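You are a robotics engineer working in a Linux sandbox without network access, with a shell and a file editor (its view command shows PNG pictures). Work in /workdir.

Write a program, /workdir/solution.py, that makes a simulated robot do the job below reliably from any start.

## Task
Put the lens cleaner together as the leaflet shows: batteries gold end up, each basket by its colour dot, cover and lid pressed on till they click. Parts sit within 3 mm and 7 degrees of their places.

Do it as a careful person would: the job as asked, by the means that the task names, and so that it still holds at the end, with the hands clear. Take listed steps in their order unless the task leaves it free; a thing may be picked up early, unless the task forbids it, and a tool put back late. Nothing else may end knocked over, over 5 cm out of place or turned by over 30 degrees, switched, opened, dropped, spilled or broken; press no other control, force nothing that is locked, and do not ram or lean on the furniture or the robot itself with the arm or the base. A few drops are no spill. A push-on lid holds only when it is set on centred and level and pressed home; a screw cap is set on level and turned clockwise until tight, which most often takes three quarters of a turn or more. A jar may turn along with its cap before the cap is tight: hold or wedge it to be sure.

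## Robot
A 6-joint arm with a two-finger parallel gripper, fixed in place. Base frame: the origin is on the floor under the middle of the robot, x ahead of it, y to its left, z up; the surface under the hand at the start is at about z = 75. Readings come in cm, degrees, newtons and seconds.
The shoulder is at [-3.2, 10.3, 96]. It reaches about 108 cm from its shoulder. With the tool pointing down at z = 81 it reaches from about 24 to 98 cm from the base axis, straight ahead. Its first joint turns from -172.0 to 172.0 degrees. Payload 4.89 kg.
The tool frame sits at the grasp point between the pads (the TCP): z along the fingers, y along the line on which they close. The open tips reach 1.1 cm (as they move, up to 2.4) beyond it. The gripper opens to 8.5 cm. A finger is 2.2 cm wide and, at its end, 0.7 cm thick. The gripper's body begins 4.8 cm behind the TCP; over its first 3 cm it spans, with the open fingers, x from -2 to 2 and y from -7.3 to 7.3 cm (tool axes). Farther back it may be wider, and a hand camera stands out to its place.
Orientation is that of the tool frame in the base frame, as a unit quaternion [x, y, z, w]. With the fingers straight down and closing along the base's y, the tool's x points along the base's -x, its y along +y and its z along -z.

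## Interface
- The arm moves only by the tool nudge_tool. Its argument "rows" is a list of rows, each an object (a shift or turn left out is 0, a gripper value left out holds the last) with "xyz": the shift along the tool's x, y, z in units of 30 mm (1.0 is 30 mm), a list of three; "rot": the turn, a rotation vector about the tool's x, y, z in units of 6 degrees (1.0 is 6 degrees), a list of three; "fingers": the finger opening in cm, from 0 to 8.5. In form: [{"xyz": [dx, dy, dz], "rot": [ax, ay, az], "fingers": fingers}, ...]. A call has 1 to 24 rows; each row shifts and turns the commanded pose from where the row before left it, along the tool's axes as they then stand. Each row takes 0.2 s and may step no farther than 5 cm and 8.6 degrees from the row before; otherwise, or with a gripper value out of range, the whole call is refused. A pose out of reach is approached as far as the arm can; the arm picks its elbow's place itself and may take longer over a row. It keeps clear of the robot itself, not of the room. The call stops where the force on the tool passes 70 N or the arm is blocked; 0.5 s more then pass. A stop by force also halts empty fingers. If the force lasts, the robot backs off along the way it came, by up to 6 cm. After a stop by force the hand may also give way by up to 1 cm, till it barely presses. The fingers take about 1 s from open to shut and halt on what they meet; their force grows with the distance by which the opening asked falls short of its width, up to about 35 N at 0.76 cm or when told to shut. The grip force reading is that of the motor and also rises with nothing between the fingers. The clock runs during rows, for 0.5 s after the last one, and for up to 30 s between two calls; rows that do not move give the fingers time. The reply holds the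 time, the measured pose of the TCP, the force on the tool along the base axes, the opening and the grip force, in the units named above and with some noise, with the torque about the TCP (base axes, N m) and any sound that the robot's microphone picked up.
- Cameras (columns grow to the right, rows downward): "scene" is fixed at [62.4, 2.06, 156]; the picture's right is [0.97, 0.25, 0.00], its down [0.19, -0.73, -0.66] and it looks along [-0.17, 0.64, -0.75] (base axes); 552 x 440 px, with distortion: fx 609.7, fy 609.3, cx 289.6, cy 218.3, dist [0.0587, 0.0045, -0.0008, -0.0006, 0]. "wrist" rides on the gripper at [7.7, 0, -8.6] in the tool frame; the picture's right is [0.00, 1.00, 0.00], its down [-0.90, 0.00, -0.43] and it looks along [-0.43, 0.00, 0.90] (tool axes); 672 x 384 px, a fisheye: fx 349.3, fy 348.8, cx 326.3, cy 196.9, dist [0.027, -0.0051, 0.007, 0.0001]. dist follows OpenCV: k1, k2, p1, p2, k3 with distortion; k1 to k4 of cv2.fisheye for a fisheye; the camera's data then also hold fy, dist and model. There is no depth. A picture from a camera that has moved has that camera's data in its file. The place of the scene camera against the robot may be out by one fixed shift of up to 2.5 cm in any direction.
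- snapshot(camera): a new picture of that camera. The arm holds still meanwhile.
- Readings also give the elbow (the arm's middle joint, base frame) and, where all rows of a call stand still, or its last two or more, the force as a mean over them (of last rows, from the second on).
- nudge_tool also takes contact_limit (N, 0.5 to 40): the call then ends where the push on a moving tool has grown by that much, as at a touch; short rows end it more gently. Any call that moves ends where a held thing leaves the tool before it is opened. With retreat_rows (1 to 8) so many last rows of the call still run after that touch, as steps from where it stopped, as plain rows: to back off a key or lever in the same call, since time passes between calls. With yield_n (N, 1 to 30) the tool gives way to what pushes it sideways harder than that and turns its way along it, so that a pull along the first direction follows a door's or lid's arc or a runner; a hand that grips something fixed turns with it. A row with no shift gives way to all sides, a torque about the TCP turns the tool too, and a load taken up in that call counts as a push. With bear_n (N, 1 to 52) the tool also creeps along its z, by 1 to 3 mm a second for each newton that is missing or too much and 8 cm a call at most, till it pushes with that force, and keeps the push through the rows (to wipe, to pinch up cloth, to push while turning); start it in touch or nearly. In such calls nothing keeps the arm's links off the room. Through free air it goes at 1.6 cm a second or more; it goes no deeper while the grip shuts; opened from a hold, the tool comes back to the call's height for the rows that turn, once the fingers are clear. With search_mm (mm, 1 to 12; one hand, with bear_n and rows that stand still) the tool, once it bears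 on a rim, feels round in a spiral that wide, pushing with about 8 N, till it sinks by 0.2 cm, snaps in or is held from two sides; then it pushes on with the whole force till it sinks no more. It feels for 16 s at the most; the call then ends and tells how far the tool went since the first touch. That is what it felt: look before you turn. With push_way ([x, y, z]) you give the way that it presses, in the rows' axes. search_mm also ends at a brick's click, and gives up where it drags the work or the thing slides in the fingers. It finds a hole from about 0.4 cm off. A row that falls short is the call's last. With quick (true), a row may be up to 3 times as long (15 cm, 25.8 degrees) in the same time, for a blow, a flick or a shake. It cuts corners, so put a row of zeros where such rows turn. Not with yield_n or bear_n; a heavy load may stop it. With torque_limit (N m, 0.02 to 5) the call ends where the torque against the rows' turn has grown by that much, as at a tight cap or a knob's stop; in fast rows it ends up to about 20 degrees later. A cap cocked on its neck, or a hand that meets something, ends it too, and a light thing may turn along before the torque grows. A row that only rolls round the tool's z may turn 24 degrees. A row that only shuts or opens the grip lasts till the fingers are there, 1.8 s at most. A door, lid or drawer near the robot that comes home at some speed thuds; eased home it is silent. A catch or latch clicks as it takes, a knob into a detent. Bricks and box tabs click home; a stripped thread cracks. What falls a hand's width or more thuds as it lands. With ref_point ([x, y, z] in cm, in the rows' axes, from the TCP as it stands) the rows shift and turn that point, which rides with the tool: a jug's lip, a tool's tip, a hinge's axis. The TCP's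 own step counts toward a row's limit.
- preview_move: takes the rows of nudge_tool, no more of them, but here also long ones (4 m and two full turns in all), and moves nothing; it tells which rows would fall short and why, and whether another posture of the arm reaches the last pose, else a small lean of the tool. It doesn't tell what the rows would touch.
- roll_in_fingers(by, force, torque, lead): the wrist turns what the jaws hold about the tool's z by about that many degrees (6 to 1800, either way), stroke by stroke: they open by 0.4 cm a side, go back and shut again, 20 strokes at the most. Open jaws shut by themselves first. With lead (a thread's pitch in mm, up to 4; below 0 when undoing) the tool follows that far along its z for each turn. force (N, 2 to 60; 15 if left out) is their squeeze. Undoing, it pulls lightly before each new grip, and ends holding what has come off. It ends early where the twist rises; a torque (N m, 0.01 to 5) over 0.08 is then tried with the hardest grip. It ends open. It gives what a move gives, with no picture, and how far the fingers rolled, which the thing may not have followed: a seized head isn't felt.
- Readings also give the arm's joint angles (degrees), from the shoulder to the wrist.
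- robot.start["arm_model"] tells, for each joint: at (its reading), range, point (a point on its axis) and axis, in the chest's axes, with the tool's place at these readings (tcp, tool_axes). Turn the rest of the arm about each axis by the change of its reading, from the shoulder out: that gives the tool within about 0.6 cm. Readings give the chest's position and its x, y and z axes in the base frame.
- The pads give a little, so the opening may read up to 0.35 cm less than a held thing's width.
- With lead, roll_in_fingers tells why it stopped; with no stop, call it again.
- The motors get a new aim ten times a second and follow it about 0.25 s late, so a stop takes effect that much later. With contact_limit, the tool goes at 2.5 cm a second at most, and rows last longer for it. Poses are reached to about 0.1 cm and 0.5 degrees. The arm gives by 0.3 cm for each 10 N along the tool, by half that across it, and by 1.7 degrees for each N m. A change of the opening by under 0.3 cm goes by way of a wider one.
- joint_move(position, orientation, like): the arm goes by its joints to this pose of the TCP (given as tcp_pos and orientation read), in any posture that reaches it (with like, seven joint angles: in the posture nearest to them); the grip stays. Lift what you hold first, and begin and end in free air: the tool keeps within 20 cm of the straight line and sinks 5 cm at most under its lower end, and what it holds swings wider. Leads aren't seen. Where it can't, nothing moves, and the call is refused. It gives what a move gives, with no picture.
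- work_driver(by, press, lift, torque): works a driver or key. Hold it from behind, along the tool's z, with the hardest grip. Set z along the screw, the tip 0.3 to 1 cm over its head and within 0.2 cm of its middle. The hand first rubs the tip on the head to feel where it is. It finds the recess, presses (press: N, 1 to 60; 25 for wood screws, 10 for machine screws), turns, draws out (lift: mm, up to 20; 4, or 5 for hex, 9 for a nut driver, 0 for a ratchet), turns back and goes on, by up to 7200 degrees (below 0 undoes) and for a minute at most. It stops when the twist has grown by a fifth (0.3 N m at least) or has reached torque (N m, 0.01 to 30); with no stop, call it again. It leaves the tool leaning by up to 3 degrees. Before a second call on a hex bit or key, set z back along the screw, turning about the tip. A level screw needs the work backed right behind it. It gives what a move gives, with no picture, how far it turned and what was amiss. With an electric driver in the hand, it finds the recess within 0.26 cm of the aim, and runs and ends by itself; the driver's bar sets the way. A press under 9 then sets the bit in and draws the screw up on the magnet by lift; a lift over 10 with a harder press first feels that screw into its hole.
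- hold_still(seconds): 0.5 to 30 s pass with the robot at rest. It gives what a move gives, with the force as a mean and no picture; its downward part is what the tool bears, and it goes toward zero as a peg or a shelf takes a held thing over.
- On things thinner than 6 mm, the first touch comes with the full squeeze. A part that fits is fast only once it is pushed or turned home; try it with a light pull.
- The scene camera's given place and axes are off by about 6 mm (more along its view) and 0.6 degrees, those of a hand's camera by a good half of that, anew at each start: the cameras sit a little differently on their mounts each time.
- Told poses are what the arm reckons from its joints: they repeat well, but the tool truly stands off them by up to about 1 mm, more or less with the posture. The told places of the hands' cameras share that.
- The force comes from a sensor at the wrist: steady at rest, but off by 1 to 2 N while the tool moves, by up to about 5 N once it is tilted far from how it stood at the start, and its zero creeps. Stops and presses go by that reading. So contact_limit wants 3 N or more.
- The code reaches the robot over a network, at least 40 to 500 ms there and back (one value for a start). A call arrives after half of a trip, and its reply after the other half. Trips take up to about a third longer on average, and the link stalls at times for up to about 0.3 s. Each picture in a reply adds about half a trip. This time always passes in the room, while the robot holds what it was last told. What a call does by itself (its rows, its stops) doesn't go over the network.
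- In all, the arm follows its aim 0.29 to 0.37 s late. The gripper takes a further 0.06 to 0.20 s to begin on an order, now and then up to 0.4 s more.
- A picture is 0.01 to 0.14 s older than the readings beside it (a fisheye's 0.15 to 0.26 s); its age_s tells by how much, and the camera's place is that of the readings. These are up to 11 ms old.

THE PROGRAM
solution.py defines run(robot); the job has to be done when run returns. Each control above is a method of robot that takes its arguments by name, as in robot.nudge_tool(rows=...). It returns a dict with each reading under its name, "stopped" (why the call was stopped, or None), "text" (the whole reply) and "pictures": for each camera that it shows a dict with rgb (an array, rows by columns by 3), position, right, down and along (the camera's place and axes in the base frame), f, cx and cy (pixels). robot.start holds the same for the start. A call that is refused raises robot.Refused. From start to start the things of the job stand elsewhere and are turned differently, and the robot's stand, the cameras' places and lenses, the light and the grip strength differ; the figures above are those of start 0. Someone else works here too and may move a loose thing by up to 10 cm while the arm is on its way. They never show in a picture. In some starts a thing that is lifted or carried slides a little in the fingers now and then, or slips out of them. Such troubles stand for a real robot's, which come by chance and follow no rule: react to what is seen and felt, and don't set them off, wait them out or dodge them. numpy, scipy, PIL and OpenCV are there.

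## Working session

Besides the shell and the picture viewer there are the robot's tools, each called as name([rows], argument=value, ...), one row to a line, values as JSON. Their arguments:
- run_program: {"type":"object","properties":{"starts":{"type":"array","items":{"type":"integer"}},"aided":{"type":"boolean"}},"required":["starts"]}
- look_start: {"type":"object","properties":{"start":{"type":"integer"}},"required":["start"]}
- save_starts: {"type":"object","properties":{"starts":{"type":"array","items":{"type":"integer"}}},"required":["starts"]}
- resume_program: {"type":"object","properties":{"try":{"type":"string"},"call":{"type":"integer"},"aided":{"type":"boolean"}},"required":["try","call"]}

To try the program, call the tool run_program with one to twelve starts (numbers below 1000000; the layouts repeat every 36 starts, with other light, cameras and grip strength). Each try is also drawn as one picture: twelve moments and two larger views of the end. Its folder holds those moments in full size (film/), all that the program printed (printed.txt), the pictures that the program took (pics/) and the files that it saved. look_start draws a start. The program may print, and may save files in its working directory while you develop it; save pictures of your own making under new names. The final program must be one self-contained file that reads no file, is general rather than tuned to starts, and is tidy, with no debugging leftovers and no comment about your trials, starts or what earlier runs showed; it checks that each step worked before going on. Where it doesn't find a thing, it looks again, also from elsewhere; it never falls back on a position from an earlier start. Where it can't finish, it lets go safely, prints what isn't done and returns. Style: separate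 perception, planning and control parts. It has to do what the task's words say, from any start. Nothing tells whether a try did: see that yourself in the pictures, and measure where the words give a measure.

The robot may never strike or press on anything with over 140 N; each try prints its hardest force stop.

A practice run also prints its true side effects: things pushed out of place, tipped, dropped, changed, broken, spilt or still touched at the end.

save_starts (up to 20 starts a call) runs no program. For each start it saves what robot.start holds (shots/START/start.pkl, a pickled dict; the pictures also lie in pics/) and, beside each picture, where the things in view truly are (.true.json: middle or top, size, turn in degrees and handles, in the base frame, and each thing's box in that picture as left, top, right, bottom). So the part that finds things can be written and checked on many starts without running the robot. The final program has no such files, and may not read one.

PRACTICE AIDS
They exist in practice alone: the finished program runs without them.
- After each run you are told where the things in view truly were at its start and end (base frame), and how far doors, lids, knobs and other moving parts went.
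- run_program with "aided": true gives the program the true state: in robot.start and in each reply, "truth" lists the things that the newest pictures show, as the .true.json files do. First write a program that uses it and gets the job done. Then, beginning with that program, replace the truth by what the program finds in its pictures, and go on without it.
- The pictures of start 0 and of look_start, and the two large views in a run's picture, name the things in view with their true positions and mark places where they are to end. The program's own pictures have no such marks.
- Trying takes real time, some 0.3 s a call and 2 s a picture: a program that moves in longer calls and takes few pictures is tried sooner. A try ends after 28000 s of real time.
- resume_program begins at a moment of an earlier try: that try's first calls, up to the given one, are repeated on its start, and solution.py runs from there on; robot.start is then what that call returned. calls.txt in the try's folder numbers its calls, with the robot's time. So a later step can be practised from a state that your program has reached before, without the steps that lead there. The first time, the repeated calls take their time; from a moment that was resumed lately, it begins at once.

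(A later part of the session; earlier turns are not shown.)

```bash
cd /workdir && cat src/23_ground.py src/24_scene.py src/30_body.py
```

```text
class Ground:
    """A map of the table: where its top is, and how high the things stand that are no part of the job."""
    RADIUS = 60   # the cells are 1 cm wide
    LOW, TALL = 9.0, 27.0
    LEAFLET_SLOPE = 2.0

    def __init__(self, views, centre, known):
        self.corner = np.asarray(centre[:2]) - self.RADIUS
        across = np.arange(2 * self.RADIUS)
        self.cells = np.stack(np.meshgrid(self.corner[0] + across, self.corner[1] + across, TABLE_Z, indexing="ij"), -1)[:, :, 0]
        foreign = {view: ~view.silhouette(view.hand + boxes_of(known), 0.4) for view in views}
        pale = {view: cv2.morphologyEx((view.pale & foreign[view]).astype(np.uint8), cv2.MORPH_CLOSE, disc(21)) for view in views}
        wooden = {view: view.mask(SURE_COLOURS["table"]) for view in views}
        gaps = np.min([thing.distance(self.cells) for thing in known], axis=0)
        self.table = convex_hull(gaps < 1.5) | ndimage.binary_opening((self.share(wooden, foreign) > 0.6) & (gaps < 25), disc(9))

        outward = unit(np.r_[centre[:2], 0])
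        covered = (self.share(pale, foreign) > 0.55) & (gaps > 1.5)
        for patch in patches(covered, 1):   # what reaches in front of the work is the floor
            covered[patch] = (self.cells[patch] @ outward).min() > (self.cells[gaps < 1.5] @ outward).min()
        self.heights = self.leaflet_heights(covered, outward)
        pale_above = self.share(pale, foreign, range(11, 20, 2), self.heights > 0)
        for patch in patches(ndimage.binary_opening(covered & (self.heights == 0), np.ones((2, 2))), 5):
            tall = np.ptp(self.cells[patch], axis=0).max() > 11 or np.sum(pale_above[patch] > 0.6) > 3
            self.heights[patch] = self.TALL if tall else self.LOW
        solid = self.heights[..., None] > np.arange(self.TALL + 12)
        self.gaps = np.where(solid, 0.5 - ndimage.distance_transform_edt(solid), ndimage.distance_transform_edt(~solid) - 0.5)

    def share(self, masks, usable, heights=(0,), backdrop=None):
        """For each cell, the share of its sightings at these heights that the masks mark; none count against a backdrop."""
        seen, marked = np.zeros((2, *self.cells.shape[:2]))
        for view, height in itertools.product(masks, heights):
            points = self.cells + height * Z
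            pixels = view.project(points)
            shown = view.inside(pixels) & lookup(usable[view], pixels)
            if backdrop is not None:
                shown &= ~self.read(backdrop, points + (points - view.eye) * height / (view.eye[2] - TABLE_Z - height))
            seen += shown
            marked += shown * lookup(masks[view], pixels)
        return marked / seen.clip(len(heights))

    def leaflet_heights(self, covered, outward):
        """A ramp over each wide covered patch, rising away from the robot."""
        heights = np.zeros(covered.shape)
        for patch in patches(ndimage.binary_opening(ndimage.binary_fill_holes(covered), disc(13)), 350):
            sheet = convex_hull(ndimage.binary_dilation(patch, disc(9)) & covered)
            depth = sum(self.read(sheet, self.cells - back * outward) for back in range(15))
            heights = np.maximum(heights, self.LEAFLET_SLOPE * sheet * depth)
        return heights.clip(max=self.TALL)

    def read(self, grid, points):
        return lookup(grid, (points[..., :2] - self.corner)[..., ::-1])

    def distance(self, points):
        return ndimage.map_coordinates(self.gaps, np.moveaxis(points - self.cells[0, 0], -1, 0), order=1, mode="nearest")


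def disc(width):
    return cv2.getStructuringElement(cv2.MORPH_ELLIPSE, (width, width))


def patches(mask, smallest):
    labels, count = ndimage.label(mask, np.ones((3, 3)))
    return [labels == label for label in range(1, count + 1) if (labels == label).sum() >= smallest]


def convex_hull(mask):
    corners = cv2.convexHull(np.argwhere(mask)[:, ::-1].astype(np.int32))
    return cv2.fillConvexPoly(np.zeros(mask.shape, np.uint8), corners, 1) > 0


# =============================================================================
# Perception: keeping track of the scene
# =============================================================================

RESTING = (0.5, 0.5, 0.03, 0.15, 0.15, 5)   # how far a known thing may seem to have moved in one picture


def levelled(thing):
    """The thing set square on its face, where it is that to within what pictures can tell."""
    up = thing.pose[:3, np.abs(thing.pose[2, :3]).argmax()]
    if thing.shape.is_round and abs(thing.pose[2, 2]) < 0.7:
        return thing
    up = up * np.sign(up[2])
    rotation = turn_onto(up, Z) if angle(up, Z) < 4.5 else np.eye(3)
    return Thing(thing.shape, pose(rotation @ thing.pose[:3, :3], thing.position))


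def slack_along(axes, shifts, turns):
    """A prior's spread, given along three axes."""
    return np.kron(np.eye(2), axes) * np.r_[shifts, turns]


def gripped(view, part, screens):
    """A part that the fingers have just shut on, in the tool frame."""
    closing = view.tool[:3, 1]
    facing = part.pose[:3, np.abs(closing @ part.pose[:3, :3]).argmax()]
    squared = Thing(part.shape, pose(turn_onto(facing * np.sign(facing @ closing), closing) @ part.pose[:3, :3],
                                     part.position - ((part.position - view.tool[:3, 3]) @ closing) * closing))
    level = unit(np.cross(closing, Z))
    slack = slack_along(np.column_stack([level, closing, np.cross(level, closing)]), (0.2, 0.1, 0.015), (0.2, 0.2, 1))
    fitted = fit([view], squared, screens, slack, NEAR)
    trace("gripped", view, [fitted], np.kron(np.eye(2), view.tool[:3, :3].T) @ step_between(squared.pose, fitted.pose), evidence([view], fitted, screens))
    return (fitted if evidence([view], fitted, screens).score > 0.5 else squared).moved(inverse(view.tool))


def still_held(view, held):
    """The held part as it now sits in the fingers: as before, sunk, or turned. None if it is not seen there."""
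    before, tool_axes = held.moved(view.tool), view.tool[:3, :3]
    options = [fit([view], before, [], slack_along(tool_axes, [0.003] * 3, [0.05] * 3), FINE),
               fit([view], before, [], (0.01, 0.01, 0.5, 1, 1, 1), COARSE),
               fit([view], before, [], slack_along(tool_axes, (0.3, 0.03, 0.3), (1, 15, 1)), COARSE)]
    scores = np.array([evidence([view], option, []).score for option in options])
    best = (scores - (0, 0.06, 0.11)).argmax()
    trace("held%d" % best, view, [options[best]], step_between(held.pose, inverse(view.tool) @ options[best].pose), scores)
    return options[best].moved(inverse(view.tool)) if scores[best] > 0.4 else None


class Scene:
    """What is known of the things on the table and in the hand."""

    def __init__(self):
        self.mount = Mount()
        self.housing, self.ground = None, None
        self.filled = []      # seats that have their part, which then counts as a piece of the housing
        self.unpressed = []   # those of them whose part may not be home yet
        self.loose, self.boards = [], []
        self.held = None      # the part in the fingers, in the tool frame

    @property
    def things(self):
        return [self.housing] * bool(self.housing) + self.loose + self.boards

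    @property
    def next_seats(self):
        """The empty seats of the first step that is not done."""
        return next(filter(None, ([seat for seat in step if seat not in self.filled] for step in STEPS)), [])

    @property
    def missing(self):
        """The shapes of the parts whose place is not known."""
        shapes = list(PARTS)
        for known in self.filled + self.loose + [self.held] * bool(self.held):
            shapes.remove(known.shape)
        return shapes

    def screens(self, but=None):
        return boxes_of([thing for thing in self.things if thing is not but and thing.shape not in BOARDS])

    def seat_pose(self, seat):
        return self.housing.pose @ pose(position=seat.place)

    def set_filled(self, seats):
        self.filled = seats
        self.housing.shape = housing_with(seats)

    def survey(self, views, centre):
        """Finds everything anew in pictures from several places."""
        first = self.ground is None
        if first:
            seek_fingers(self.mount, views)
            calibrate(self.mount, views, [])
        votes = Votes(views, centre, 50)
        found = find(votes, [housing_with(self.filled)], [])
        self.housing, self.loose = next(iter(found), None), []
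        if not found:
            return
        if first:
            calibrate(self.mount, views, found)
        self.loose = find(votes, sorted(self.missing, key=lambda shape: -shape.body.half_x), found)
        self.boards = find(votes, BOARDS[::-1], found + self.loose)
        if first:
            calibrate(self.mount, views, found + self.loose)
        for thing in self.things:
            thing.pose = levelled(thing).pose
        self.ground = Ground(views, centre, self.things)
        self.adopt_parts_on_seats()

    def adopt_parts_on_seats(self):
        """Counts loose parts that stand in their seats as fitted, but yet to be pressed."""
        for seat, part in itertools.product(self.next_seats, list(self.loose)):
            off = inverse(self.seat_pose(seat)) @ part.pose
            if part.shape is seat.shape and norm(off[:2, 3]) < 0.2 and off[2, 3] < 0.65 and angle(off[:3, 2], Z) < 7:
                self.loose.remove(part)
                self.set_filled(self.filled + [seat])
                self.unpressed.append(seat)

    def confirm(self, view, thing):
        """Refines a known thing's pose from one picture; False if it is no longer there."""
        screens = self.screens(but=thing) + boxes_of([self.held.moved(view.tool)] if self.held else [])
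        fitted = fit([view], thing, screens, RESTING, COARSE)
        proof = evidence([view], fitted, screens)
        trace("confirm", view, [fitted], step_between(thing.pose, fitted.pose), proof)
        if proof.score > 0.5:
            thing.pose = fitted.pose
        return proof.score > 0.5

    def shows_seated(self, view, seat):
        """Whether a picture shows a part on its seat."""
        screens = boxes_of([Thing(housing_with([other for other in self.filled if other is not seat]), self.housing.pose)])
        expected = Thing(seat.shape, self.seat_pose(seat))
        fitted = fit([view], expected, screens, (0.008, 0.008, 0.03, 0.5, 0.5, 1), COARSE)
        off = step_between(expected.pose, fitted.pose)
        trace("seated", view, [fitted], off, evidence([view], fitted, screens))
        return evidence([view], fitted, screens).score > 0.42 and norm(off[:3]) < 0.3 and norm(off[3:]) < 6


# =============================================================================
# Planning: the arm's body
# =============================================================================

@dataclass
class Postures:
    """How the arm stands for each of several tool poses."""
    stretch: np.ndarray   # how much farther the arm could reach
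    roll: np.ndarray      # angle of the last joint
    swing: np.ndarray     # 1 with the wrist square, 0 where its axes line up
    links: np.ndarray     # middles of spheres that fill the wrist and the forearm


class Kinematics:
    """The arm in the posture that it starts in: elbow up, wrist down."""
    LINK_RADIUS = 4.8

    def __init__(self, start):
        model, chest = start["arm_model"], pose(np.transpose(start["chest axes"]), start["chest position"])
        points, axes = apply(chest, model["point"]), np.array(model["axis"]) @ chest[:3, :3].T
        to_tool = apply(chest, model["tcp"]) - points[5]
        self.base = points[0]
        self.upper_arm, self.forearm = norm(np.cross([points[3] - points[1], points[4] - points[3]], axes[1]))
        self.offset, self.wrist, self.hand = (points[5] - self.base) @ axes[1], abs(to_tool @ axes[5]), to_tool @ axes[6]
        self.roll_limit = model["range"][6][1]

    def postures(self, tools):
        sideways, along = tools[:, :3, 0], tools[:, :3, 2]
        last = tools[:, :3, 3] - self.hand * along - self.base
        bearing = np.arctan2(last[:, 1], last[:, 0]) - np.arcsin((self.offset / norm(last[:, :2])).clip(max=1))
        normal = np.outer(np.cos(bearing), Y) - np.outer(np.sin(bearing), X)
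        forward = unit(np.cross(along, normal))
        middle = last - self.wrist * forward
        first = middle - self.offset * normal
        span = norm(first)
        bend = ((span ** 2 + self.forearm ** 2 - self.upper_arm ** 2) / (2 * span * self.forearm)).clip(-1, 1)[:, None]
        to_elbow = np.sqrt(1 - bend ** 2) * np.cross(unit(first), normal) - bend * unit(first)
        links = [last, last - 2.5 * along, middle, middle - 2.5 * forward, (middle + last) / 2, (first + middle) / 2]
        links += [first + length * to_elbow for length in (0, 6, 12, 18, 24)]
        roll = np.arctan2((np.cross(sideways, forward) * along).sum(axis=1), -(sideways * forward).sum(axis=1))
        return Postures(self.upper_arm + self.forearm - span, np.degrees(roll), norm(np.cross(along, normal)),
                        self.base + np.stack(links, axis=1))

    def outward(self, position):
        return unit((position - self.base) * [1, 1, 0])

    def tool_at(self, position, along=-Z, roll=0.0):
        """The tool pose with this place, direction of the fingers and angle of the last joint."""
        tool = pose(turn_onto(-Z, along) @ turn(Y * 180), position)
        return tool @ pose(turn(Z * (roll - self.postures(tool[None]).roll[0])))

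    def between(self, start, end):
        """Poses on the way between two, with the last joint turning the way that its range allows."""
        rolls = self.postures(np.array([start, end])).roll
        step = end - start
        count = int(max(norm(step[:3, 3]) / 4, (abs(rolls[1] - rolls[0]) + angle(start[:3, 2], end[:3, 2])) / 6)) + 1
        return [self.tool_at((start + share * step)[:3, 3], (start + share * step)[:3, 2], np.interp(share, (0, 1), rolls))
                for share in np.arange(1, count + 1) / count]


CAMERA = np.array([7.7, 0, -8.6])
# Spheres (x, y, z, radius) that fill the gripper's body and the camera, in the tool frame.
HAND_SPHERES = np.array([(0, y, -6.8, 2.1) for y in (-2, 0, 2)] + [(0, 0, z, 4.1) for z in (-11, -14, -17, -20)]
                        + [(8.2, y, -10.0, 2.4) for y in (-1, 1)] + [(5, 0, -11.5, 2.3), (-4, 0, -9.5, 2.2)])


@lru_cache(maxsize=None)
def finger_points(*openings):
    """Points all over the fingers at these openings, in the tool frame."""
    points = []
    for box in itertools.chain(*map(finger_boxes, openings)):
        spacing = 0.75 if box.top > 0 else 1.3
        points += [box.middle + offset for offset in itertools.product(
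            *(np.linspace(-half, half, int(2 * half / spacing) + 2) for half in box.half))]
    return np.array(points)


def carried(tools, points):
    """Points of the tool frame at each of several tool poses."""
    return points @ tools[:, :3, :3].transpose(0, 2, 1) + tools[:, None, :3, 3]
```

```bash
cd /workdir && cat src/31_plan.py src/40_arm.py
```

```text
# =============================================================================
# Planning: grasps, transfers and routes
# =============================================================================

HOVER = 4.5           # how far back from a grasp the hand looks at the part
TRAVEL_HEIGHT = 7.5   # over the table, for the lowest point of the hand and its load
SAFE_HEIGHT = 30.0    # over the table, for the tool where the heights of things are not known
TAKING = [(2.0, 0.0), (1.2, 0.5), (0.7, 2.0)]   # how much wider than a part the fingers may open, with the cost
LETTING_GO = [(0.9, 0.0)]
ON_A_SIDE = [turn(axis * tip) for axis in (X, Y) for tip in (-90, 90)]


@dataclass
class Grasp:
    tool: np.ndarray   # the tool's pose in the part's frame
    width: float
    cost: float = 0.0


@dataclass
class Reach:
    """One end of a transfer: the poses of tool and part, and how wide the fingers open there."""
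    cost: float = np.inf
    tool: np.ndarray = None
    part: np.ndarray = None
    opening: float = None


@dataclass
class Transfer:
    """Taking a part to a seat, or, with no seat, to a place from which it is better taken anew."""
    cost: float = np.inf
    part: Thing = None
    grasp: Grasp = None
    pick: Reach = None
    put: Reach = None
    seat: Seat = None


def cheapest(options):
    return min(options, key=lambda option: option.cost)


def shortfall(value, enough, least):
    """A cost that is 0 from enough up, 1 at least, and endless below that."""
    return np.where(value < least, np.inf, np.square(((enough - value) / (enough - least)).clip(0)))


def slanted(*slants):
    """Orientations of the tool that point down but for these slants about the closing axis, either way."""
    return [(abs(slant), turn(Y * (180 - slant))) for slant in sorted({*slants, *np.negative(slants)})]


def grasps_from(body, face):
    """Grasps of a body from the side that this rotation of its frame calls up."""
    half = np.abs(face.T) @ body.half
    on_a_line = body.is_round and abs(face[2, 1]) < 0.5
    if on_a_line:   # the inset is how far the tips reach past the middle of the grip
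        styles = itertools.product(slanted(0, 8, 16, 25, 35, 45, 55, 65, 78, 90), (0.7, 0.3, -0.1), [0])
    else:
        styles = [*itertools.product(slanted(0, 8, 16, 25, 35, 45, 55, 65), [0.7], [0]),
                  *itertools.product(slanted(0), [0.7], (-0.8, 0.8))]
    for ((slant, rotation), inset, aside), depth in itertools.product(styles, (0.45, 0.95, 1.3, 1.8, 2.4, 3.0)):
        grip = Z * (half[2] - depth + np.abs(rotation[2]) @ (1.1, 0, inset))
        on_pad = (np.outer(np.arange(-half[2], half[2], 0.02), Z) - grip) @ rotation
        touching = 0.02 * np.sum((np.abs(on_pad[:, 0]) < 1.1) & (on_pad[:, 2] < inset)) + 0.3 * (not on_a_line)
        cost = 5 * shortfall(touching, 1.55, 0.6) + slant / 150 + 0.5 * (0.7 - inset) + 0.1 * depth + 4 * abs(aside)
        if cost < np.inf and depth < 2 * half[2] + 0.3:
            tcp = grip + aside * half[0] * X + rotation[:, 2] * (inset - tip_reach(2 * half[1]))
            yield Grasp(pose(face, body.middle) @ pose(rotation, tcp), round(2 * half[1], 2), cost)


@lru_cache(maxsize=None)
def grasps(shape):
    """All ways to take a shape, the surest first."""
    if shape.is_round:
        faces = [turn(X * tip) for tip in (0, 90, 180)]
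    else:
        faces = [face @ turn(Z * spin) for face in [np.eye(3), turn(X * 180)] + ON_A_SIDE for spin in (0, 90)]
    return sorted((grasp for face in faces for grasp in grasps_from(shape.body, face)), key=lambda grasp: grasp.cost)


def alike(shape, frame):
    """The poses in which a shape looks just as it does in this one."""
    spins = (0, 180)
    if shape.is_round:
        spins = np.arange(0, 360, 15) + (heading(frame[2]) if abs(frame[2, 2]) < 0.997 else 0)
    return frame @ np.array([pose(turn(Z * spin)) for spin in spins])


def backed_off(tool, distance):
    return tool @ pose(position=-distance * Z)


def close_together(first, second):
    step = step_between(first, second)
    return norm(step[:3]) < 1.2 and norm(step[3:]) < 18


def spheres_of(held):
    """The spheres of the hand, with the points of what it holds."""
    if held is None:
        return HAND_SPHERES
    return np.vstack([HAND_SPHERES, np.pad(apply(held.pose, held.shape.hull), ((0, 0), (0, 1)))])


class Planner:
    REGRASP_COST = 3.5   # of putting a part down and taking it again
    LYING_COST = 12.0    # of having to stand it up after that

    def __init__(self, kinematics, scene):
        self.kinematics, self.scene = kinematics, scene
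        self.failed = []   # tool poses at which taking a part went wrong

    def gaps(self, points, radii, ignore):
        """For each row of spheres, the least gap to the table and to the known things."""
        gaps = points[..., 2] - TABLE_Z - radii
        low = gaps < 8
        near, spare, least = points[low], np.broadcast_to(radii, gaps.shape)[low], gaps[low]
        for thing in self.scene.things:
            close = norm(near - thing.position) < norm(thing.shape.body.half) + spare + 2
            if thing is not ignore and close.any():
                least[close] = np.minimum(least[close], thing.distance(near[close]) - spare[close])
        gaps[low] = least
        return gaps.min(axis=1)

    def clutter_cost(self, points, radii):
        if self.scene.ground is None:
            return 0.0
        return np.square((3 - (self.scene.ground.distance(points) - radii).min(axis=1)).clip(0))

    def body_cost(self, tools, ignore=None, held=None):
        """The cost of nearing the end of the arm's reach, or of bringing arm, hand or load near anything."""
        postures, spheres = self.kinematics.postures(tools), spheres_of(held)
        points = np.hstack([carried(tools, spheres[:, :3]), postures.links])
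        radii = np.r_[spheres[:, 3], np.full(postures.links.shape[1], self.kinematics.LINK_RADIUS)]
        return (2 * shortfall(postures.stretch, 2.5, 0.5) + shortfall(postures.swing, 0.7, 0.4)
                + shortfall(self.kinematics.roll_limit - np.abs(postures.roll), 25, 6)
                + 2 * shortfall(self.gaps(points, radii, ignore), 1.5, 0.2) + self.clutter_cost(points, radii))

    def finger_cost(self, tools, openings, ignore=None):
        points = carried(tools, finger_points(*np.round(openings, 1)))
        return 2.5 * shortfall(self.gaps(points, 0.0, ignore), 0.5, 0.1) + self.clutter_cost(points, -1.0)

    def reach(self, places, grasp, ignore, margins, limit=np.inf, extra=0.0):
        """The best of several places of a part for the hand to be at with this grasp, if one costs under limit."""
        tools = places @ grasp.tool
        costs = (extra + 3 * (1 + tools[:, 2, 2]) + shortfall(-np.abs(tools[:, 2, 1]), 0, -0.6)
                 + shortfall(-tools[:, 2, 2], 0.5, 0.3) + 0.8 * np.square(self.kinematics.postures(tools).roll / 120))
        backed = backed_off(tools, HOVER)
        for at in (tools, backed, pose(position=6 * Z) @ tools):
            costs[costs < limit] += self.body_cost(at[costs < limit], ignore)
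        best = Reach()
        for margin, risk in margins:
            opening, totals = min(grasp.width + margin, FULL_OPENING), costs + risk
            for at, openings in ((tools, (grasp.width, opening)), ((tools + backed) / 2, (opening,))):
                totals[totals < limit] += self.finger_cost(at[totals < limit], openings, ignore)
            if (totals < limit).any():
                limit, index = totals.min(), totals.argmin()
                best = Reach(limit, tools[index], places[index], opening)
        return best

    def reach_seat(self, seat, grasp, ignore=None, limit=np.inf):
        """The best way to bring a part to its seat, or to let it go a little above where that is allowed."""
        best = Reach()
        for drop in np.arange(0, seat.drop + 0.01, 0.3):
            places = alike(seat.shape, shifted(self.scene.seat_pose(seat), drop * Z))
            option = self.reach(places, grasp, ignore, LETTING_GO, min(limit, best.cost) - drop)
            best = cheapest([best, replace(option, cost=option.cost + drop)])
        return best

    def over_seat(self, seat, put, height):
        """The tool pose of a way to put a part, with the part this high over its seat."""
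        return shifted(put.tool, (self.scene.seat_pose(seat)[2, 3] + height - put.part[2, 3]) * Z)

    def doubt(self, part, tools):
        """The cost of grasps like those that went wrong, and of seeing a round part only end on."""
        sight = unit(carried(backed_off(tools, HOVER), CAMERA[None])[:, 0] - part.position)
        costs = 3.0 * part.shape.is_round * (np.abs(sight @ part.pose[:3, 2]) > 0.98)
        for failed in self.failed:
            similar = (tools[:, :3, :3] * failed[:3, :3]).sum(axis=(1, 2)) > 2.85
            costs += 3.0 * (similar & (norm(tools[:, :3, 3] - failed[:3, 3]) < 2))
        return costs

    def transfer(self, part, put_with, seat=None, limit=np.inf):
        """The cheapest grasp for taking a part and putting it down as put_with(grasp, limit) finds best."""
        best, places = Transfer(), alike(part.shape, part.pose)
        for grasp in itertools.takewhile(lambda grasp: grasp.cost < limit, grasps(part.shape)):
            pick = self.reach(places, grasp, part, TAKING, limit - grasp.cost, self.doubt(part, places @ grasp.tool))
            put = put_with(grasp, limit=limit - grasp.cost - pick.cost) if pick.cost < np.inf else Reach()
            if put.cost < np.inf:
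                limit = grasp.cost + pick.cost + put.cost
                best = Transfer(limit, part, grasp, pick, put, seat)
        return best

    def free_spots(self, near, ignore=None):
        """Up to three places on the bare table, with room round them and in easy reach."""
        ground = self.scene.ground
        room = np.min([thing.distance(ground.cells) + 2 * (thing.shape in BOARDS)
                       for thing in self.scene.things if thing is not ignore]
                      + [ground.distance(ground.cells + 2 * Z) - 5, ndimage.distance_transform_edt(ground.table) + 2], axis=0)
        costs = (4 * shortfall(room, 11, 6) + norm(ground.cells - near) / 40
                 + np.square((np.abs(norm((ground.cells - self.kinematics.base)[..., :2]) - 68) / 12).clip(1)))
        spots = []
        while len(spots) < 3 and costs.min() < np.inf:
            spots.append(ground.cells.reshape(-1, 3)[costs.argmin()])
            costs[norm(ground.cells - spots[-1]) < 8] = np.inf
        return spots

    def rests(self, shape, faces, spots):
        """Poses of a shape resting at these spots, turned by one of these rotations and then any way round."""
        return np.reshape([pose(turn(Z * spin) @ face, spot - (shape.hull @ face[2]).min() * Z)
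                           for face in faces for spot in spots for spin in range(0, 360, 30)], (-1, 4, 4))

    def reach_table(self, shape, grasp, near):
        """The best way to put a held part on a free spot: upright if that can be done."""
        spots, options = self.free_spots(near), []
        for faces, extra in (([np.eye(3)], 0), (ON_A_SIDE, self.LYING_COST), ([turn(X * 180)], 2 * self.LYING_COST)):
            option = self.reach(self.rests(shape, faces, spots), grasp, None, LETTING_GO)
            options.append(replace(option, cost=option.cost + extra))
        return cheapest(options)

    def reach_top(self, seat):
        """The best way to set the finger tips on a part that is on its seat."""
        body, places = seat.shape.body, alike(seat.shape, self.scene.seat_pose(seat))
        opening = 1.5 * (body.half_x > 1)
        options = []
        for (_, rotation), spin in itertools.product(slanted(0, 12, 24), range(0, 180, 30)):
            edge = tip_reach(opening) * Z - 1.1 * np.sign(round(rotation[2, 0], 6)) * X
            tool = pose(turn(Z * spin)) @ pose(rotation, body.top * Z - rotation @ edge)
            options.append(self.reach(places, Grasp(tool, opening), self.scene.housing, [(0.0, 0.0)]))
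        return cheapest(options)

    def next_transfer(self, seats):
        """The best transfer toward filling one of these seats; its cost is endless if there is none."""
        pairs = [(part, seat) for seat in seats for part in self.scene.loose if part.shape is seat.shape]
        best = Transfer()
        for part, seat in pairs:
            best = cheapest([best, self.transfer(part, partial(self.reach_seat, seat, ignore=part), seat, best.cost)])
        for part, seat in dict(pairs).items():
            if best.cost > self.REGRASP_COST:
                best = cheapest([best, self.by_way_of_table(part, seat, best.cost)])
        return best

    def by_way_of_table(self, part, seat, limit):
        """The best transfer of a part to a free spot, with the cost of going on from there added."""
        seating = 20.0
        for grasp in itertools.takewhile(lambda grasp: grasp.cost < seating, grasps(part.shape)):
            seating = min(seating, grasp.cost + self.reach_seat(seat, grasp, part, seating - grasp.cost).cost)
        best, spots = Transfer(), self.free_spots(part.position, part)
        for faces, extra in (([np.eye(3)], 0), (ON_A_SIDE, self.LYING_COST)):
            onward = seating + self.REGRASP_COST + extra
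            put_with = partial(self.reach, self.rests(part.shape, faces, spots), ignore=part, margins=LETTING_GO)
            option = self.transfer(part, put_with, None, min(limit, best.cost) - onward)
            best = cheapest([best, replace(option, cost=option.cost + onward)])
        return best

    def above(self, tool, height):
        """The tool pose raised to a height over the table, and drawn in as far as the arm's reach demands."""
        tool = shifted(tool, max(0, TABLE_Z + height - tool[2, 3]) * Z)
        while self.kinematics.postures(tool[None]).stretch[0] < 0.8:
            tool = shifted(tool, -0.5 * self.kinematics.outward(tool[:3, 3]))
        return tool

    def polar(self, outward, swing, radius, height):
        """The upright tool pose at a radius from the arm's base, swung round from a direction."""
        return self.kinematics.tool_at(self.kinematics.base * [1, 1, 0] + radius * turn(Z * swing) @ outward + (TABLE_Z + height) * Z)

    def swung(self, tool, swing):
        return self.polar(self.kinematics.outward(tool[:3, 3]), swing, 40, 35)

    def survey_rounds(self, centre, variation):
        """Poses to look at the work from: six over it, then six more round it. Each variation lies a little aside."""
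        middle = np.r_[centre - self.kinematics.base[:2], 0]
        nearer, sideways = 2.5 * (1 - np.cos(2.4 * variation)), 6 * np.sin(2.4 * variation)
        for stations in ([(20, -24), (20, -5), (20, 14), (0, 14), (0, -5), (0, -24)],
                         [(-8, -38), (14, -40), (10, -16, 20), (10, 4, 20), (12, 30), (-8, 4)]):
            yield [self.station(unit(middle), np.degrees((aside + sideways) / norm(middle)),
                                np.clip(norm(middle) - inward, 40, 82) - nearer, *height) for inward, aside, *height in stations]

    def station(self, outward, swing, radius, height=SAFE_HEIGHT):
        """A pose to look from: at this place, or higher and nearer if the hand has no room there."""
        if self.scene.ground is None:
            return self.polar(outward, swing, radius, SAFE_HEIGHT)
        tools = np.array([self.polar(outward, swing, radius - back, height + back) for back in range(0, 18, 2)])
        costs = self.body_cost(tools, held=self.scene.held) + self.finger_cost(tools, (FULL_OPENING,))
        return tools[np.argmin(costs + np.arange(len(tools)))]

    def route(self, start, end, openings, held=None):
        """Tool poses from start to end, up and over what stands between; None if no way is clear."""
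        hand = np.vstack([spheres_of(held), np.pad(finger_points(round(min(openings), 1)), ((0, 0), (0, 1)))])

        def raised(tool, height, inward):
            lowest = (apply(tool, hand[:, :3])[:, 2] - hand[:, 3]).min()
            return shifted(tool, max(0, TABLE_Z + height - lowest) * Z - inward * self.kinematics.outward(tool[:3, 3]))

        best_cost, best = np.inf, None
        detours = itertools.product(TRAVEL_HEIGHT + np.array([0, 3, 10, 22]), (0, 4, 15), (0, 4, 15))
        for height, first, last in [(0, 0, 0)] * bool(norm(end[:3, 3] - start[:3, 3]) < 3) + list(detours):
            cost = 0.08 * (height + first + last)
            if cost < best_cost:
                stops = [start, raised(start, height, min(first, 4)), raised(start, height, first),
                         raised(end, height, last), raised(end, height, min(last, 4)), end]
                tools = np.array([tool for here, there in zip(stops, stops[1:]) if np.abs(there - here).max() > 1e-6
                                  for tool in self.kinematics.between(here, there)] or [end])
                costs = self.body_cost(tools, held=held) + self.finger_cost(tools, openings)
                cost += 0.5 * costs[:-1].sum()
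                if cost < best_cost:
                    best_cost, best = cost, list(tools)
        return best


# =============================================================================
# Control: the arm
# =============================================================================

class Setback(Exception):
    """A step did not go as planned."""


class Arm:
    """Moves the tool to poses in the base frame."""
    ROW_SHIFT, ROW_TURN, MOST_ROWS = 3.0, 6.0, 24
    GIVE = 0.03   # cm for each newton along the tool

    def __init__(self, robot):
        self.robot, self.reading = robot, robot.start
        self.aim = self.tool   # the commanded pose, from which the next row goes on
        self.sounds = ""

    @property
    def tool(self):
        return pose(Rotation.from_quat(self.reading["orientation"]).as_matrix(), self.reading["tcp_pos"])

    @property
    def opening(self):
        return float(np.clip(self.reading["gripper_width"], 0, FULL_OPENING))

    def nudge(self, rows, **options):
        """Runs rows; False if they were cut short."""
        for first in range(0, len(rows), self.MOST_ROWS):
            try:
                self.reading = self.robot.nudge_tool(rows=rows[first:first + self.MOST_ROWS], **options)
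            except self.robot.Refused as refusal:
                self.aim = self.tool
                raise Setback(f"a move was refused: {refusal}") from refusal
            self.sounds += str(self.reading.get("heard", ""))
            trace("nudge", None, None, {k: v for k, v in self.reading.items() if k not in ("truth", "pictures")}, options, self.aim, len(rows))
            if self.reading["stopped"]:
                self.aim = self.tool
                return False
        return True

    def rows_to(self, target, stride):
        step = step_between(self.aim, target)
        count = int(max(norm(step[:3]) / stride, norm(step[3:]) / 8)) + 1
        rows = []
        for _ in range(count):
            shift, rotation = step.reshape(2, 3) @ self.aim[:3, :3] / count
            rows.append({"xyz": (shift / self.ROW_SHIFT).tolist(), "rot": (rotation / self.ROW_TURN).tolist()})
            self.aim = stepped(self.aim, step / count)
        return rows

    def follow(self, tools, fingers=None, stride=4.5, **options):
        """Goes through these poses and comes to rest; False if it did not get there."""
        rows = [row for tool in tools for row in self.rows_to(tool, stride)] + [{}, {}]
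        if fingers is not None and abs(fingers - self.opening) > 0.3:
            rows[min(2, len(rows) - 3)]["fingers"] = float(fingers)
            rows += [{}] * (9 - len(rows))
        finished = self.nudge(rows, **options)
        off = step_between(self.aim, self.tool)
        self.aim = stepped(self.aim, off if norm(off[:3]) > 0.22 else off / 2)   # small misses are half friction
        return finished and norm(off[:3]) < 1.5

    def shift(self, by, **options):
        return self.follow([shifted(self.aim, by)], **options)

    def set_fingers(self, opening):
        self.nudge([{"fingers": float(np.clip(opening, 0, FULL_OPENING))}, {}, {}])

    def press_down(self, force, **options):
        """Pushes straight down with a force, then eases off without moving."""
        self.nudge([{}] * 7, bear_n=force, push_way=(-self.aim[2, :3]).tolist(), **options)
        self.aim = shifted(self.tool, -self.GIVE * max(self.reading["force"][2], 0) * Z)
        self.follow([self.tool], stride=0.3)
```

```bash
cd /workdir && cat src/41_task.py; cat dev/tail.py; cat dev/build.sh; cat dev/lib.py; ls dev
```

```text
# =============================================================================
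# Control: the job
# =============================================================================

TOUCH, PRESS, FIRM_PRESS = 6.0, 16.0, 30.0   # newtons


class Assembler:
    MOST_SETBACKS, MOST_ACTIONS = 6, 70

    def __init__(self, robot):
        self.robot, self.arm, self.scene = robot, Arm(robot), Scene()
        self.planner = Planner(Kinematics(robot.start), self.scene)
        self.centre = None   # the rough middle of the work
        self.plan = None     # the transfer in hand

    def run(self):
        setbacks, lost = 0, True
        for _ in range(self.MOST_ACTIONS):
            try:
                if lost:
                    self.survey(setbacks)
                    lost = False
                elif self.scene.held:
                    self.put()
                elif self.scene.unpressed:
                    self.press_home(self.scene.unpressed[0])
                elif self.scene.next_seats:
                    self.pick()
                else:
                    break
            except Setback as setback:
                print(f"Setback: {setback}.")
                trace("SETBACK", None, None, str(setback))
                setbacks, lost = setbacks + 1, True
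                if setbacks > self.MOST_SETBACKS:
                    break
        self.finish()

    # ----- moving and looking -----

    def travel(self, target, fingers=None):
        openings = (self.arm.opening,) if fingers is None else (self.arm.opening, fingers)
        route = self.planner.route(self.arm.aim, target, openings, self.scene.held)
        if route is None:
            raise Setback("there is no clear way for the hand")
        arrived = self.arm.follow(route, fingers)
        self.check_grip()
        if not arrived:
            raise Setback("the arm was stopped on its way")

    def check_grip(self):
        if self.scene.held and self.arm.opening < self.plan.grasp.width - 0.45:
            name, self.scene.held = self.scene.held.shape.name, None
            raise Setback(f"the {name} slipped out of the fingers")

    def look(self, load=None):
        picture = self.robot.snapshot(camera="wrist")["pictures"]["wrist"]
        return View(picture, self.scene.mount, self.scene.mount.tool_at(picture, self.arm.tool), self.arm.opening, load)

    def rise(self, height):
        self.arm.follow([self.planner.above(self.arm.aim, height)], stride=2.5)

    def locate_work(self):
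        """Finds the work in the fixed camera's picture, swinging the arm out of the way if need be."""
        centre = work_centre(View(self.robot.start["pictures"]["scene"]))
        for swing in (-40, 80):
            if centre is None:
                self.travel(self.planner.swung(self.arm.aim, swing))
                centre = work_centre(View(self.robot.snapshot(camera="scene")["pictures"]["scene"]))
        if centre is None:
            raise Setback("the parts are not in sight")
        return centre

    def survey(self, variation):
        """Looks at the table from several places, and from more of them while something is missing."""
        self.rise(31 if self.centre is None else 14)
        self.check_grip()
        if self.centre is None:
            self.centre = self.locate_work()
        views = []
        for tools in self.planner.survey_rounds(self.centre, variation):
            for tool in tools:
                self.travel(tool, None if self.scene.held else FULL_OPENING)
                views.append(self.look(self.scene.held))
                trace("look", views[-1], [])
            self.scene.survey(views, self.centre)
            trace("survey", views[4], self.scene.things, [s.name for s in self.scene.missing], len(self.scene.boards), self.centre)
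            if self.scene.housing and not self.scene.missing:
                return
        if not self.scene.housing:
            raise Setback("the housing is not in sight")

    # ----- taking a part -----

    def plan_transfer(self):
        seats = self.scene.next_seats
        plan = self.plan = self.planner.next_transfer(seats)
        if plan.part is None:
            trouble = "is not in sight" if seats[0].shape in self.scene.missing else "cannot be taken where it lies"
            raise Setback(f"the {seats[0].shape.name} {trouble}")
        return plan

    def approach(self):
        """Brings the open hand over the next part, and plans its transfer on a close look."""
        plan = self.plan_transfer()
        for _ in range(3):
            self.travel(backed_off(plan.pick.tool, HOVER), plan.pick.opening)
            if not self.scene.confirm(self.look(), plan.part):
                raise Setback(f"the {plan.part.shape.name} is not where it was")
            earlier, plan = plan, self.plan_transfer()
            if close_together(earlier.pick.tool, plan.pick.tool):
                break
        self.travel(backed_off(plan.pick.tool, HOVER - 1), plan.pick.opening)

    def pick(self):
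        try:
            self.approach()
            self.grip()
        except Setback:
            self.planner.failed += [self.plan.pick.tool] if self.plan.part else []
            raise
        self.arm.shift(3 * Z, stride=1.5)
        self.check_grip()

    def grip(self):
        plan = self.plan
        name = plan.part.shape.name
        trace("plan", None, None, name, bool(plan.seat), plan.cost, plan.grasp.width, angle(plan.pick.tool[:3, 2], -Z), angle(plan.put.tool[:3, 2], -Z))
        if not self.arm.follow([plan.pick.tool], stride=0.4, contact_limit=TOUCH):
            if norm(step_between(self.arm.tool, plan.pick.tool)[:3]) > 0.35:
                self.draw_back()
                raise Setback(f"the fingers met something on their way to the {name}")
            self.arm.shift(0.12 * Z)
        self.arm.set_fingers(plan.grasp.width - 1.0)
        if abs(self.arm.opening - plan.grasp.width) > 0.4:
            self.let_go(plan.pick.opening)
            raise Setback(f"the fingers did not get a proper hold of the {name}")
        self.scene.loose.remove(plan.part)
        self.scene.held = gripped(self.look(), Thing(plan.part.shape, plan.pick.part), self.scene.screens())

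    def draw_back(self):
        self.arm.follow([backed_off(self.arm.aim, HOVER)], stride=1.5)

    def let_go(self, opening):
        self.arm.set_fingers(opening)
        self.scene.held = None
        self.draw_back()

    # ----- putting a part in its place -----

    @property
    def grasp(self):
        return Grasp(inverse(self.scene.held.pose), self.plan.grasp.width)

    def put(self):
        if not (self.plan.seat and self.put_on_seat(self.plan.seat)):
            self.plan.seat = None
            self.put_on_table()

    def watch_held(self):
        """Takes a picture and notes how the part sits in the fingers; None if that cannot be made out."""
        self.check_grip()
        view = self.look()
        held = still_held(view, self.scene.held)
        self.scene.held = held or self.scene.held
        return view if held else None

    def line_up(self, seat):
        """Brings the held part just over its seat. Gives the way to put it there, or None if there is none."""
        put = self.planner.reach_seat(seat, self.grasp)
        for _ in range(4):
            if put.cost > self.plan.put.cost + 8:
                return None
            self.travel(self.planner.over_seat(seat, put, seat.entry + 1.0))
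            view = self.watch_held()
            if view is None:
                return None
            if not self.scene.confirm(view, self.scene.housing):
                raise Setback("the housing is not where it was")
            earlier, put = put, self.planner.reach_seat(seat, self.grasp)
            if put.tool is not None and close_together(earlier.tool, put.tool):
                self.arm.follow([self.planner.over_seat(seat, put, seat.entry + 0.4)])
                return put
        return None

    def lower(self, seat, put, feel):
        """Lowers the part into its seat, feeling round for the opening if told to. False if it is held up."""
        home = self.planner.over_seat(seat, put, 0)
        drop = put.tool[2, 3] - home[2, 3]
        allowed = max(drop + 0.3, 0.75 if seat.clicks else 0.45)
        self.arm.follow([put.tool if drop > 0.1 else shifted(home, -0.3 * Z)], stride=0.2, contact_limit=TOUCH)
        self.check_grip()
        trace("lowered", None, None, step_between(home, self.arm.tool), drop)
        if feel and self.arm.tool[2, 3] - home[2, 3] > allowed:
            self.arm.press_down(TOUCH, search_mm=3)
            trace("searched", None, None, step_between(home, self.arm.tool))
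        if self.arm.tool[2, 3] - home[2, 3] > allowed:
            return False
        for force in (PRESS, FIRM_PRESS) * seat.clicks:
            self.arm.press_down(force)
            trace("pressed", None, None, step_between(home, self.arm.tool), self.arm.sounds)
            if self.clicked:
                return True
        return not seat.clicks or self.arm.tool[2, 3] - home[2, 3] < 0.25

    @property
    def clicked(self):
        return "snap" in self.arm.sounds or "click" in self.arm.sounds

    def put_on_seat(self, seat):
        """Fits the held part; False if that cannot be done with the hold that the fingers have."""
        self.arm.sounds = ""
        for attempt in range(4):
            put = self.line_up(seat)
            if put is None:
                return False
            if self.lower(seat, put, feel=attempt > 0):
                self.let_go(put.opening)
                self.check_seated(seat)
                self.scene.unpressed += [seat] * (seat.clicks and not self.clicked)
                return True
            self.arm.shift((self.planner.over_seat(seat, put, seat.entry + 1.0)[2, 3] - self.arm.aim[2, 3]) * Z, stride=0.5)
        return False

    def check_seated(self, seat):
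        others = [other for other in self.scene.filled if other is not seat]
        self.scene.set_filled(others + [seat])
        view = self.look()
        if not (self.scene.confirm(view, self.scene.housing) and self.scene.shows_seated(view, seat)):
            self.scene.set_filled(others)
            raise Setback(f"the {seat.shape.name} is not on its seat")

    def press_home(self, seat):
        """Presses on a part with the finger tips."""
        top = self.planner.reach_top(seat)
        if top.tool is None:
            raise Setback(f"the top of the {seat.shape.name} is out of reach")
        self.travel(shifted(top.tool, HOVER * Z), top.opening)
        if not self.scene.confirm(self.look(), self.scene.housing):
            raise Setback("the housing is not where it was")
        self.arm.follow([shifted(top.tool, -0.3 * Z)], stride=0.25, contact_limit=TOUCH)
        self.arm.press_down(FIRM_PRESS if seat.clicks else TOUCH)
        self.draw_back()
        self.scene.unpressed.remove(seat)
        self.check_seated(seat)

    def put_on_table(self):
        """Sets the held part down on a free spot, to be taken anew."""
        put = self.planner.reach_table(self.scene.held.shape, self.grasp, self.plan.put.part[:3, 3])
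        if put.tool is None:
            raise Setback(f"there is no room to put the {self.scene.held.shape.name} down")
        self.travel(shifted(put.tool, 2 * Z))
        self.watch_held()
        self.arm.follow([shifted(put.part @ self.grasp.tool, 1.2 * Z)])
        self.set_down(1.7)

    def set_down(self, depth):
        """Lowers the held part till it touches, and lets go."""
        self.arm.shift(-depth * Z, stride=0.2, contact_limit=TOUCH - 2)
        self.check_grip()
        self.scene.loose.append(levelled(self.scene.held.moved(self.arm.tool)))
        self.let_go(self.arm.opening + 1.2)

    def finish(self):
        """Frees the hand, takes it clear of the work, and tells what is left undone."""
        for action in (self.put_on_table, lambda: self.set_down(self.arm.tool[2, 3] - TABLE_Z)):
            with suppress(Setback):
                if self.scene.held:
                    action()
        with suppress(Setback):
            self.rise(22)
        undone = [seat.shape.name for step in STEPS for seat in step
                  if seat not in self.scene.filled or seat in self.scene.unpressed]
        print(f"Not done: {', '.join(undone)}." if undone else "The lens cleaner is put together.")


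def run(robot):
    Assembler(robot).run()


# ---- development only ----
import pickle as _pickle, traceback as _tb
_LOG, _PICS = [], []
def trace(tag, view, things, *data):
    index = None
    if view is not None:
        if not hasattr(view, "_index"):
            view._index = len(_PICS)
            _PICS.append(dict(png=cv2.imencode(".png", (view.rgb * 255).round().astype(np.uint8))[1], told=view.told, tool=view.tool, opening=view.opening, focal=view.focal, centre=view.centre, dist=view.distortion, truth=_TRUTH[0], load=view.load and (view.load.shape.name, view.load.pose)))
        index = (view._index, view.mount.correction.copy())
    data = [(round(float(d.score), 2), round(float(d.edges), 2), round(float(d.colour), 2), d.samples) if isinstance(d, Evidence) else d for d in data]
    _LOG.append((tag, index, [(t.shape.name, [tuple(getattr(p, k) for k in ("half_x", "half_y", "radius", "bottom", "top", "x", "y")) for p in t.shape.solids], t.pose.copy()) for t in things or []], data))
_run = run
_TRUTH = [None]
class _Proxy:
    def __init__(self, robot): self.r = robot
    def __getattr__(self, k): return getattr(self.r, k)
    def snapshot(self, **k):
        reply = self.r.snapshot(**k); _TRUTH[0] = reply.get("truth"); return reply
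def run(robot):
    try:
        _run(_Proxy(robot))
    except Exception:
        print(_tb.format_exc()[-700:])
    finally:
        _pickle.dump((_LOG, _PICS), open("log.pkl", "wb"))
#!/bin/bash
# build.sh [final]
cd /workdir
if [ "$1" = final ]; then cat src/*.py | grep -v '^ *trace(' > solution.py; else cat src/*.py dev/tail.py $1 > solution.py; fi
python -c "import solution" && wc -l solution.py; rm -rf __pycache__
import glob,pickle,time,sys
import numpy as np
np.set_printoptions(suppress=True,linewidth=200,precision=3)
for _f in sorted(glob.glob('/workdir/src/*.py')): exec(compile(open(_f).read(),_f,'exec'))
def draw(view,things,sc=2,screens=None):
    im=cv2.resize((view.rgb[...,::-1]*255).astype(np.uint8),None,fx=sc,fy=sc,interpolation=cv2.INTER_CUBIC)
    for t in things:
        p,_,o=visible_edges(view,t,boxes_of([u for u in things if u is not t and u.shape not in BOARDS]))
        for u,k in zip(view.project(p),o): cv2.circle(im,tuple(np.round((u+.5)*sc-.5).astype(int)),1,(0,255,255) if k else (255,0,255),-1)
    if view.tool is not None:
        for u in view.project(apply(view.tool,finger_strips(view.opening)[0])): cv2.circle(im,tuple(np.round((u+.5)*sc-.5).astype(int)),1,(0,255,0),-1)
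        m=cv2.resize(view.silhouette(view.hand,0).astype(np.uint8),None,fx=sc,fy=sc)
        cv2.drawContours(im,cv2.findContours(m,cv2.RETR_LIST,cv2.CHAIN_APPROX_NONE)[0],-1,(255,128,0),1)
    return im
TN={'housing':'lens cleaner housing','battery':'green battery','red basket':'red lens basket','blue basket':'blue lens basket','wide board':'first lens cleaner parts board','ringed board':'second lens cleaner parts board'}
def err(t,T):
    c=[u for u in T if u['name']==TN.get(t.shape.name,t.shape.name)]
    if not c: return None
    p=apply(t.pose,[0,0,{'housing':2,'ringed board':.5}.get(t.shape.name,0)])
    u=min(c,key=lambda u:norm(p-u['centre']))
    return p-u['centre'],angle(t.pose[:3,2],Z)-u['tilt'],0 if t.shape.is_round else wrapped((heading(t.pose[:3,0])-u['yaw'])*(1 if t.shape.name=="housing" else 2))/(1 if t.shape.name=="housing" else 2),u
NOM=pose(Rotation.from_euler('ZXY',[90.05,-25.5,.07],degrees=True).as_matrix(),[7.66,-.045,-8.59])
SH={s.name:s for s in PARTS+BOARDS+[HOUSING]}
def survey_data(s):
    L=pickle.load(open(f'/workdir/runs/006_start{s}/log.pkl','rb'));m=Mount()
    T=sum([l['truth'] for l in L],[])
    V=[View(l['pictures']['wrist'],m,pose(Rotation.from_quat(l['last']['orientation']).as_matrix(),l['last']['tcp_pos']),l['last']['gripper_width']) for l in L]
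    rel=np.array([step_between(NOM,inverse(v.tool)@v.told) for v in V])
    for v in V: v.tool=v.told@inverse(stepped(NOM,rel.mean(0)))
    m.correction,F,c=pickle.load(open(f'/workdir/dev/f{s}.pkl','rb'))
    return V,[Thing(SH[n],p) for n,p in F],c,T
def trace(*a): pass
def load(d):
    LOG,PICS=pickle.load(open(glob.glob(f'/workdir/runs/{d}/log.pkl')[0],'rb'))
    def view(ix):
        p=PICS[ix[0]];m=Mount();m.correction=ix[1].copy();T=p['told']
        v=View(dict(rgb=cv2.imdecode(p['png'],1),right=T[:3,0],down=T[:3,1],along=T[:3,2],position=T[:3,3],f=p['focal'][0],fy=p['focal'][1],cx=p['centre'][0],cy=p['centre'][1],dist=p['dist'],model='fisheye'),m,p['tool'],p['opening'],p.get('load') and Thing(SH[p['load'][0]],p['load'][1]));v.truth=p.get('truth');return v
    things=lambda ts:[Thing(SH[n] if len(so)==len(SH[n].solids) and Prism(*so[0])==SH[n].body else replace(SH[n],solids=[Prism(*q) for q in so]),P) for n,so,P in ts]
    return LOG,view,things
def fmt(d):
    if isinstance(d,np.ndarray): return '['+' '.join('%.2f'%x if i<3 else '%.1f'%x for i,x in enumerate(d.ravel()))+']'
    if isinstance(d,(float,np.floating)): return '%.2f'%d
    return str(d)
def surveys(d):
    LOG,view,things=load(d);V=[];out=[]
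    for i,l in enumerate(LOG):
        if l[0]=='look': V.append(l[1][0])
        elif l[0]=='survey':
            W=[view((k,l[1][1])) for k in V]
            for w in W: w.mount=W[0].mount
            yield i,W,things(l[2]),l[3][2]
        elif l[0]!='nudge': V=[]
def ground_im(G,T,k=3):
    im=cv2.applyColorMap((G.heights*9).clip(0,255).astype(np.uint8),cv2.COLORMAP_JET);im[G.heights==0]=0;im[(G.heights==0)&G.table]=(60,60,60)
    im=cv2.resize(im,None,fx=k,fy=k,interpolation=0)
    for u in T:
        if 'yaw' not in u: continue
        P=pose(turn(Z*u['yaw']),u['centre']);q=apply(P,np.array([[1,1,0],[1,-1,0],[-1,-1,0],[-1,1,0]])*u['size']/2)
        cv2.polylines(im,[((q[:,:2]-G.corner+.5)[:,::-1]*k).astype(np.int32)],True,(255,255,255))
    return im
a.png
b.png
basic.py
build.sh
f1.pkl
f10.pkl
f13.pkl
f14.pkl
f20.pkl
f23.pkl
f29.pkl
f33.pkl
f35.pkl
f4.pkl
f6.pkl
f7.pkl
lib.py
log.py
m0.png
m1.png
m2.png
meas.py
mm.py
mont.py
s1.png
s10.png
s13.png
s14.png
s20.png
s23.png
s29.png
s33.png
s35.png
s4.png
s6.png
s7.png
show.py
t1.py
t2.py
t3.py
t4.py
t5.py
t6.py
t7.py
t8.py
tab.py
tab.txt
tail.py
```

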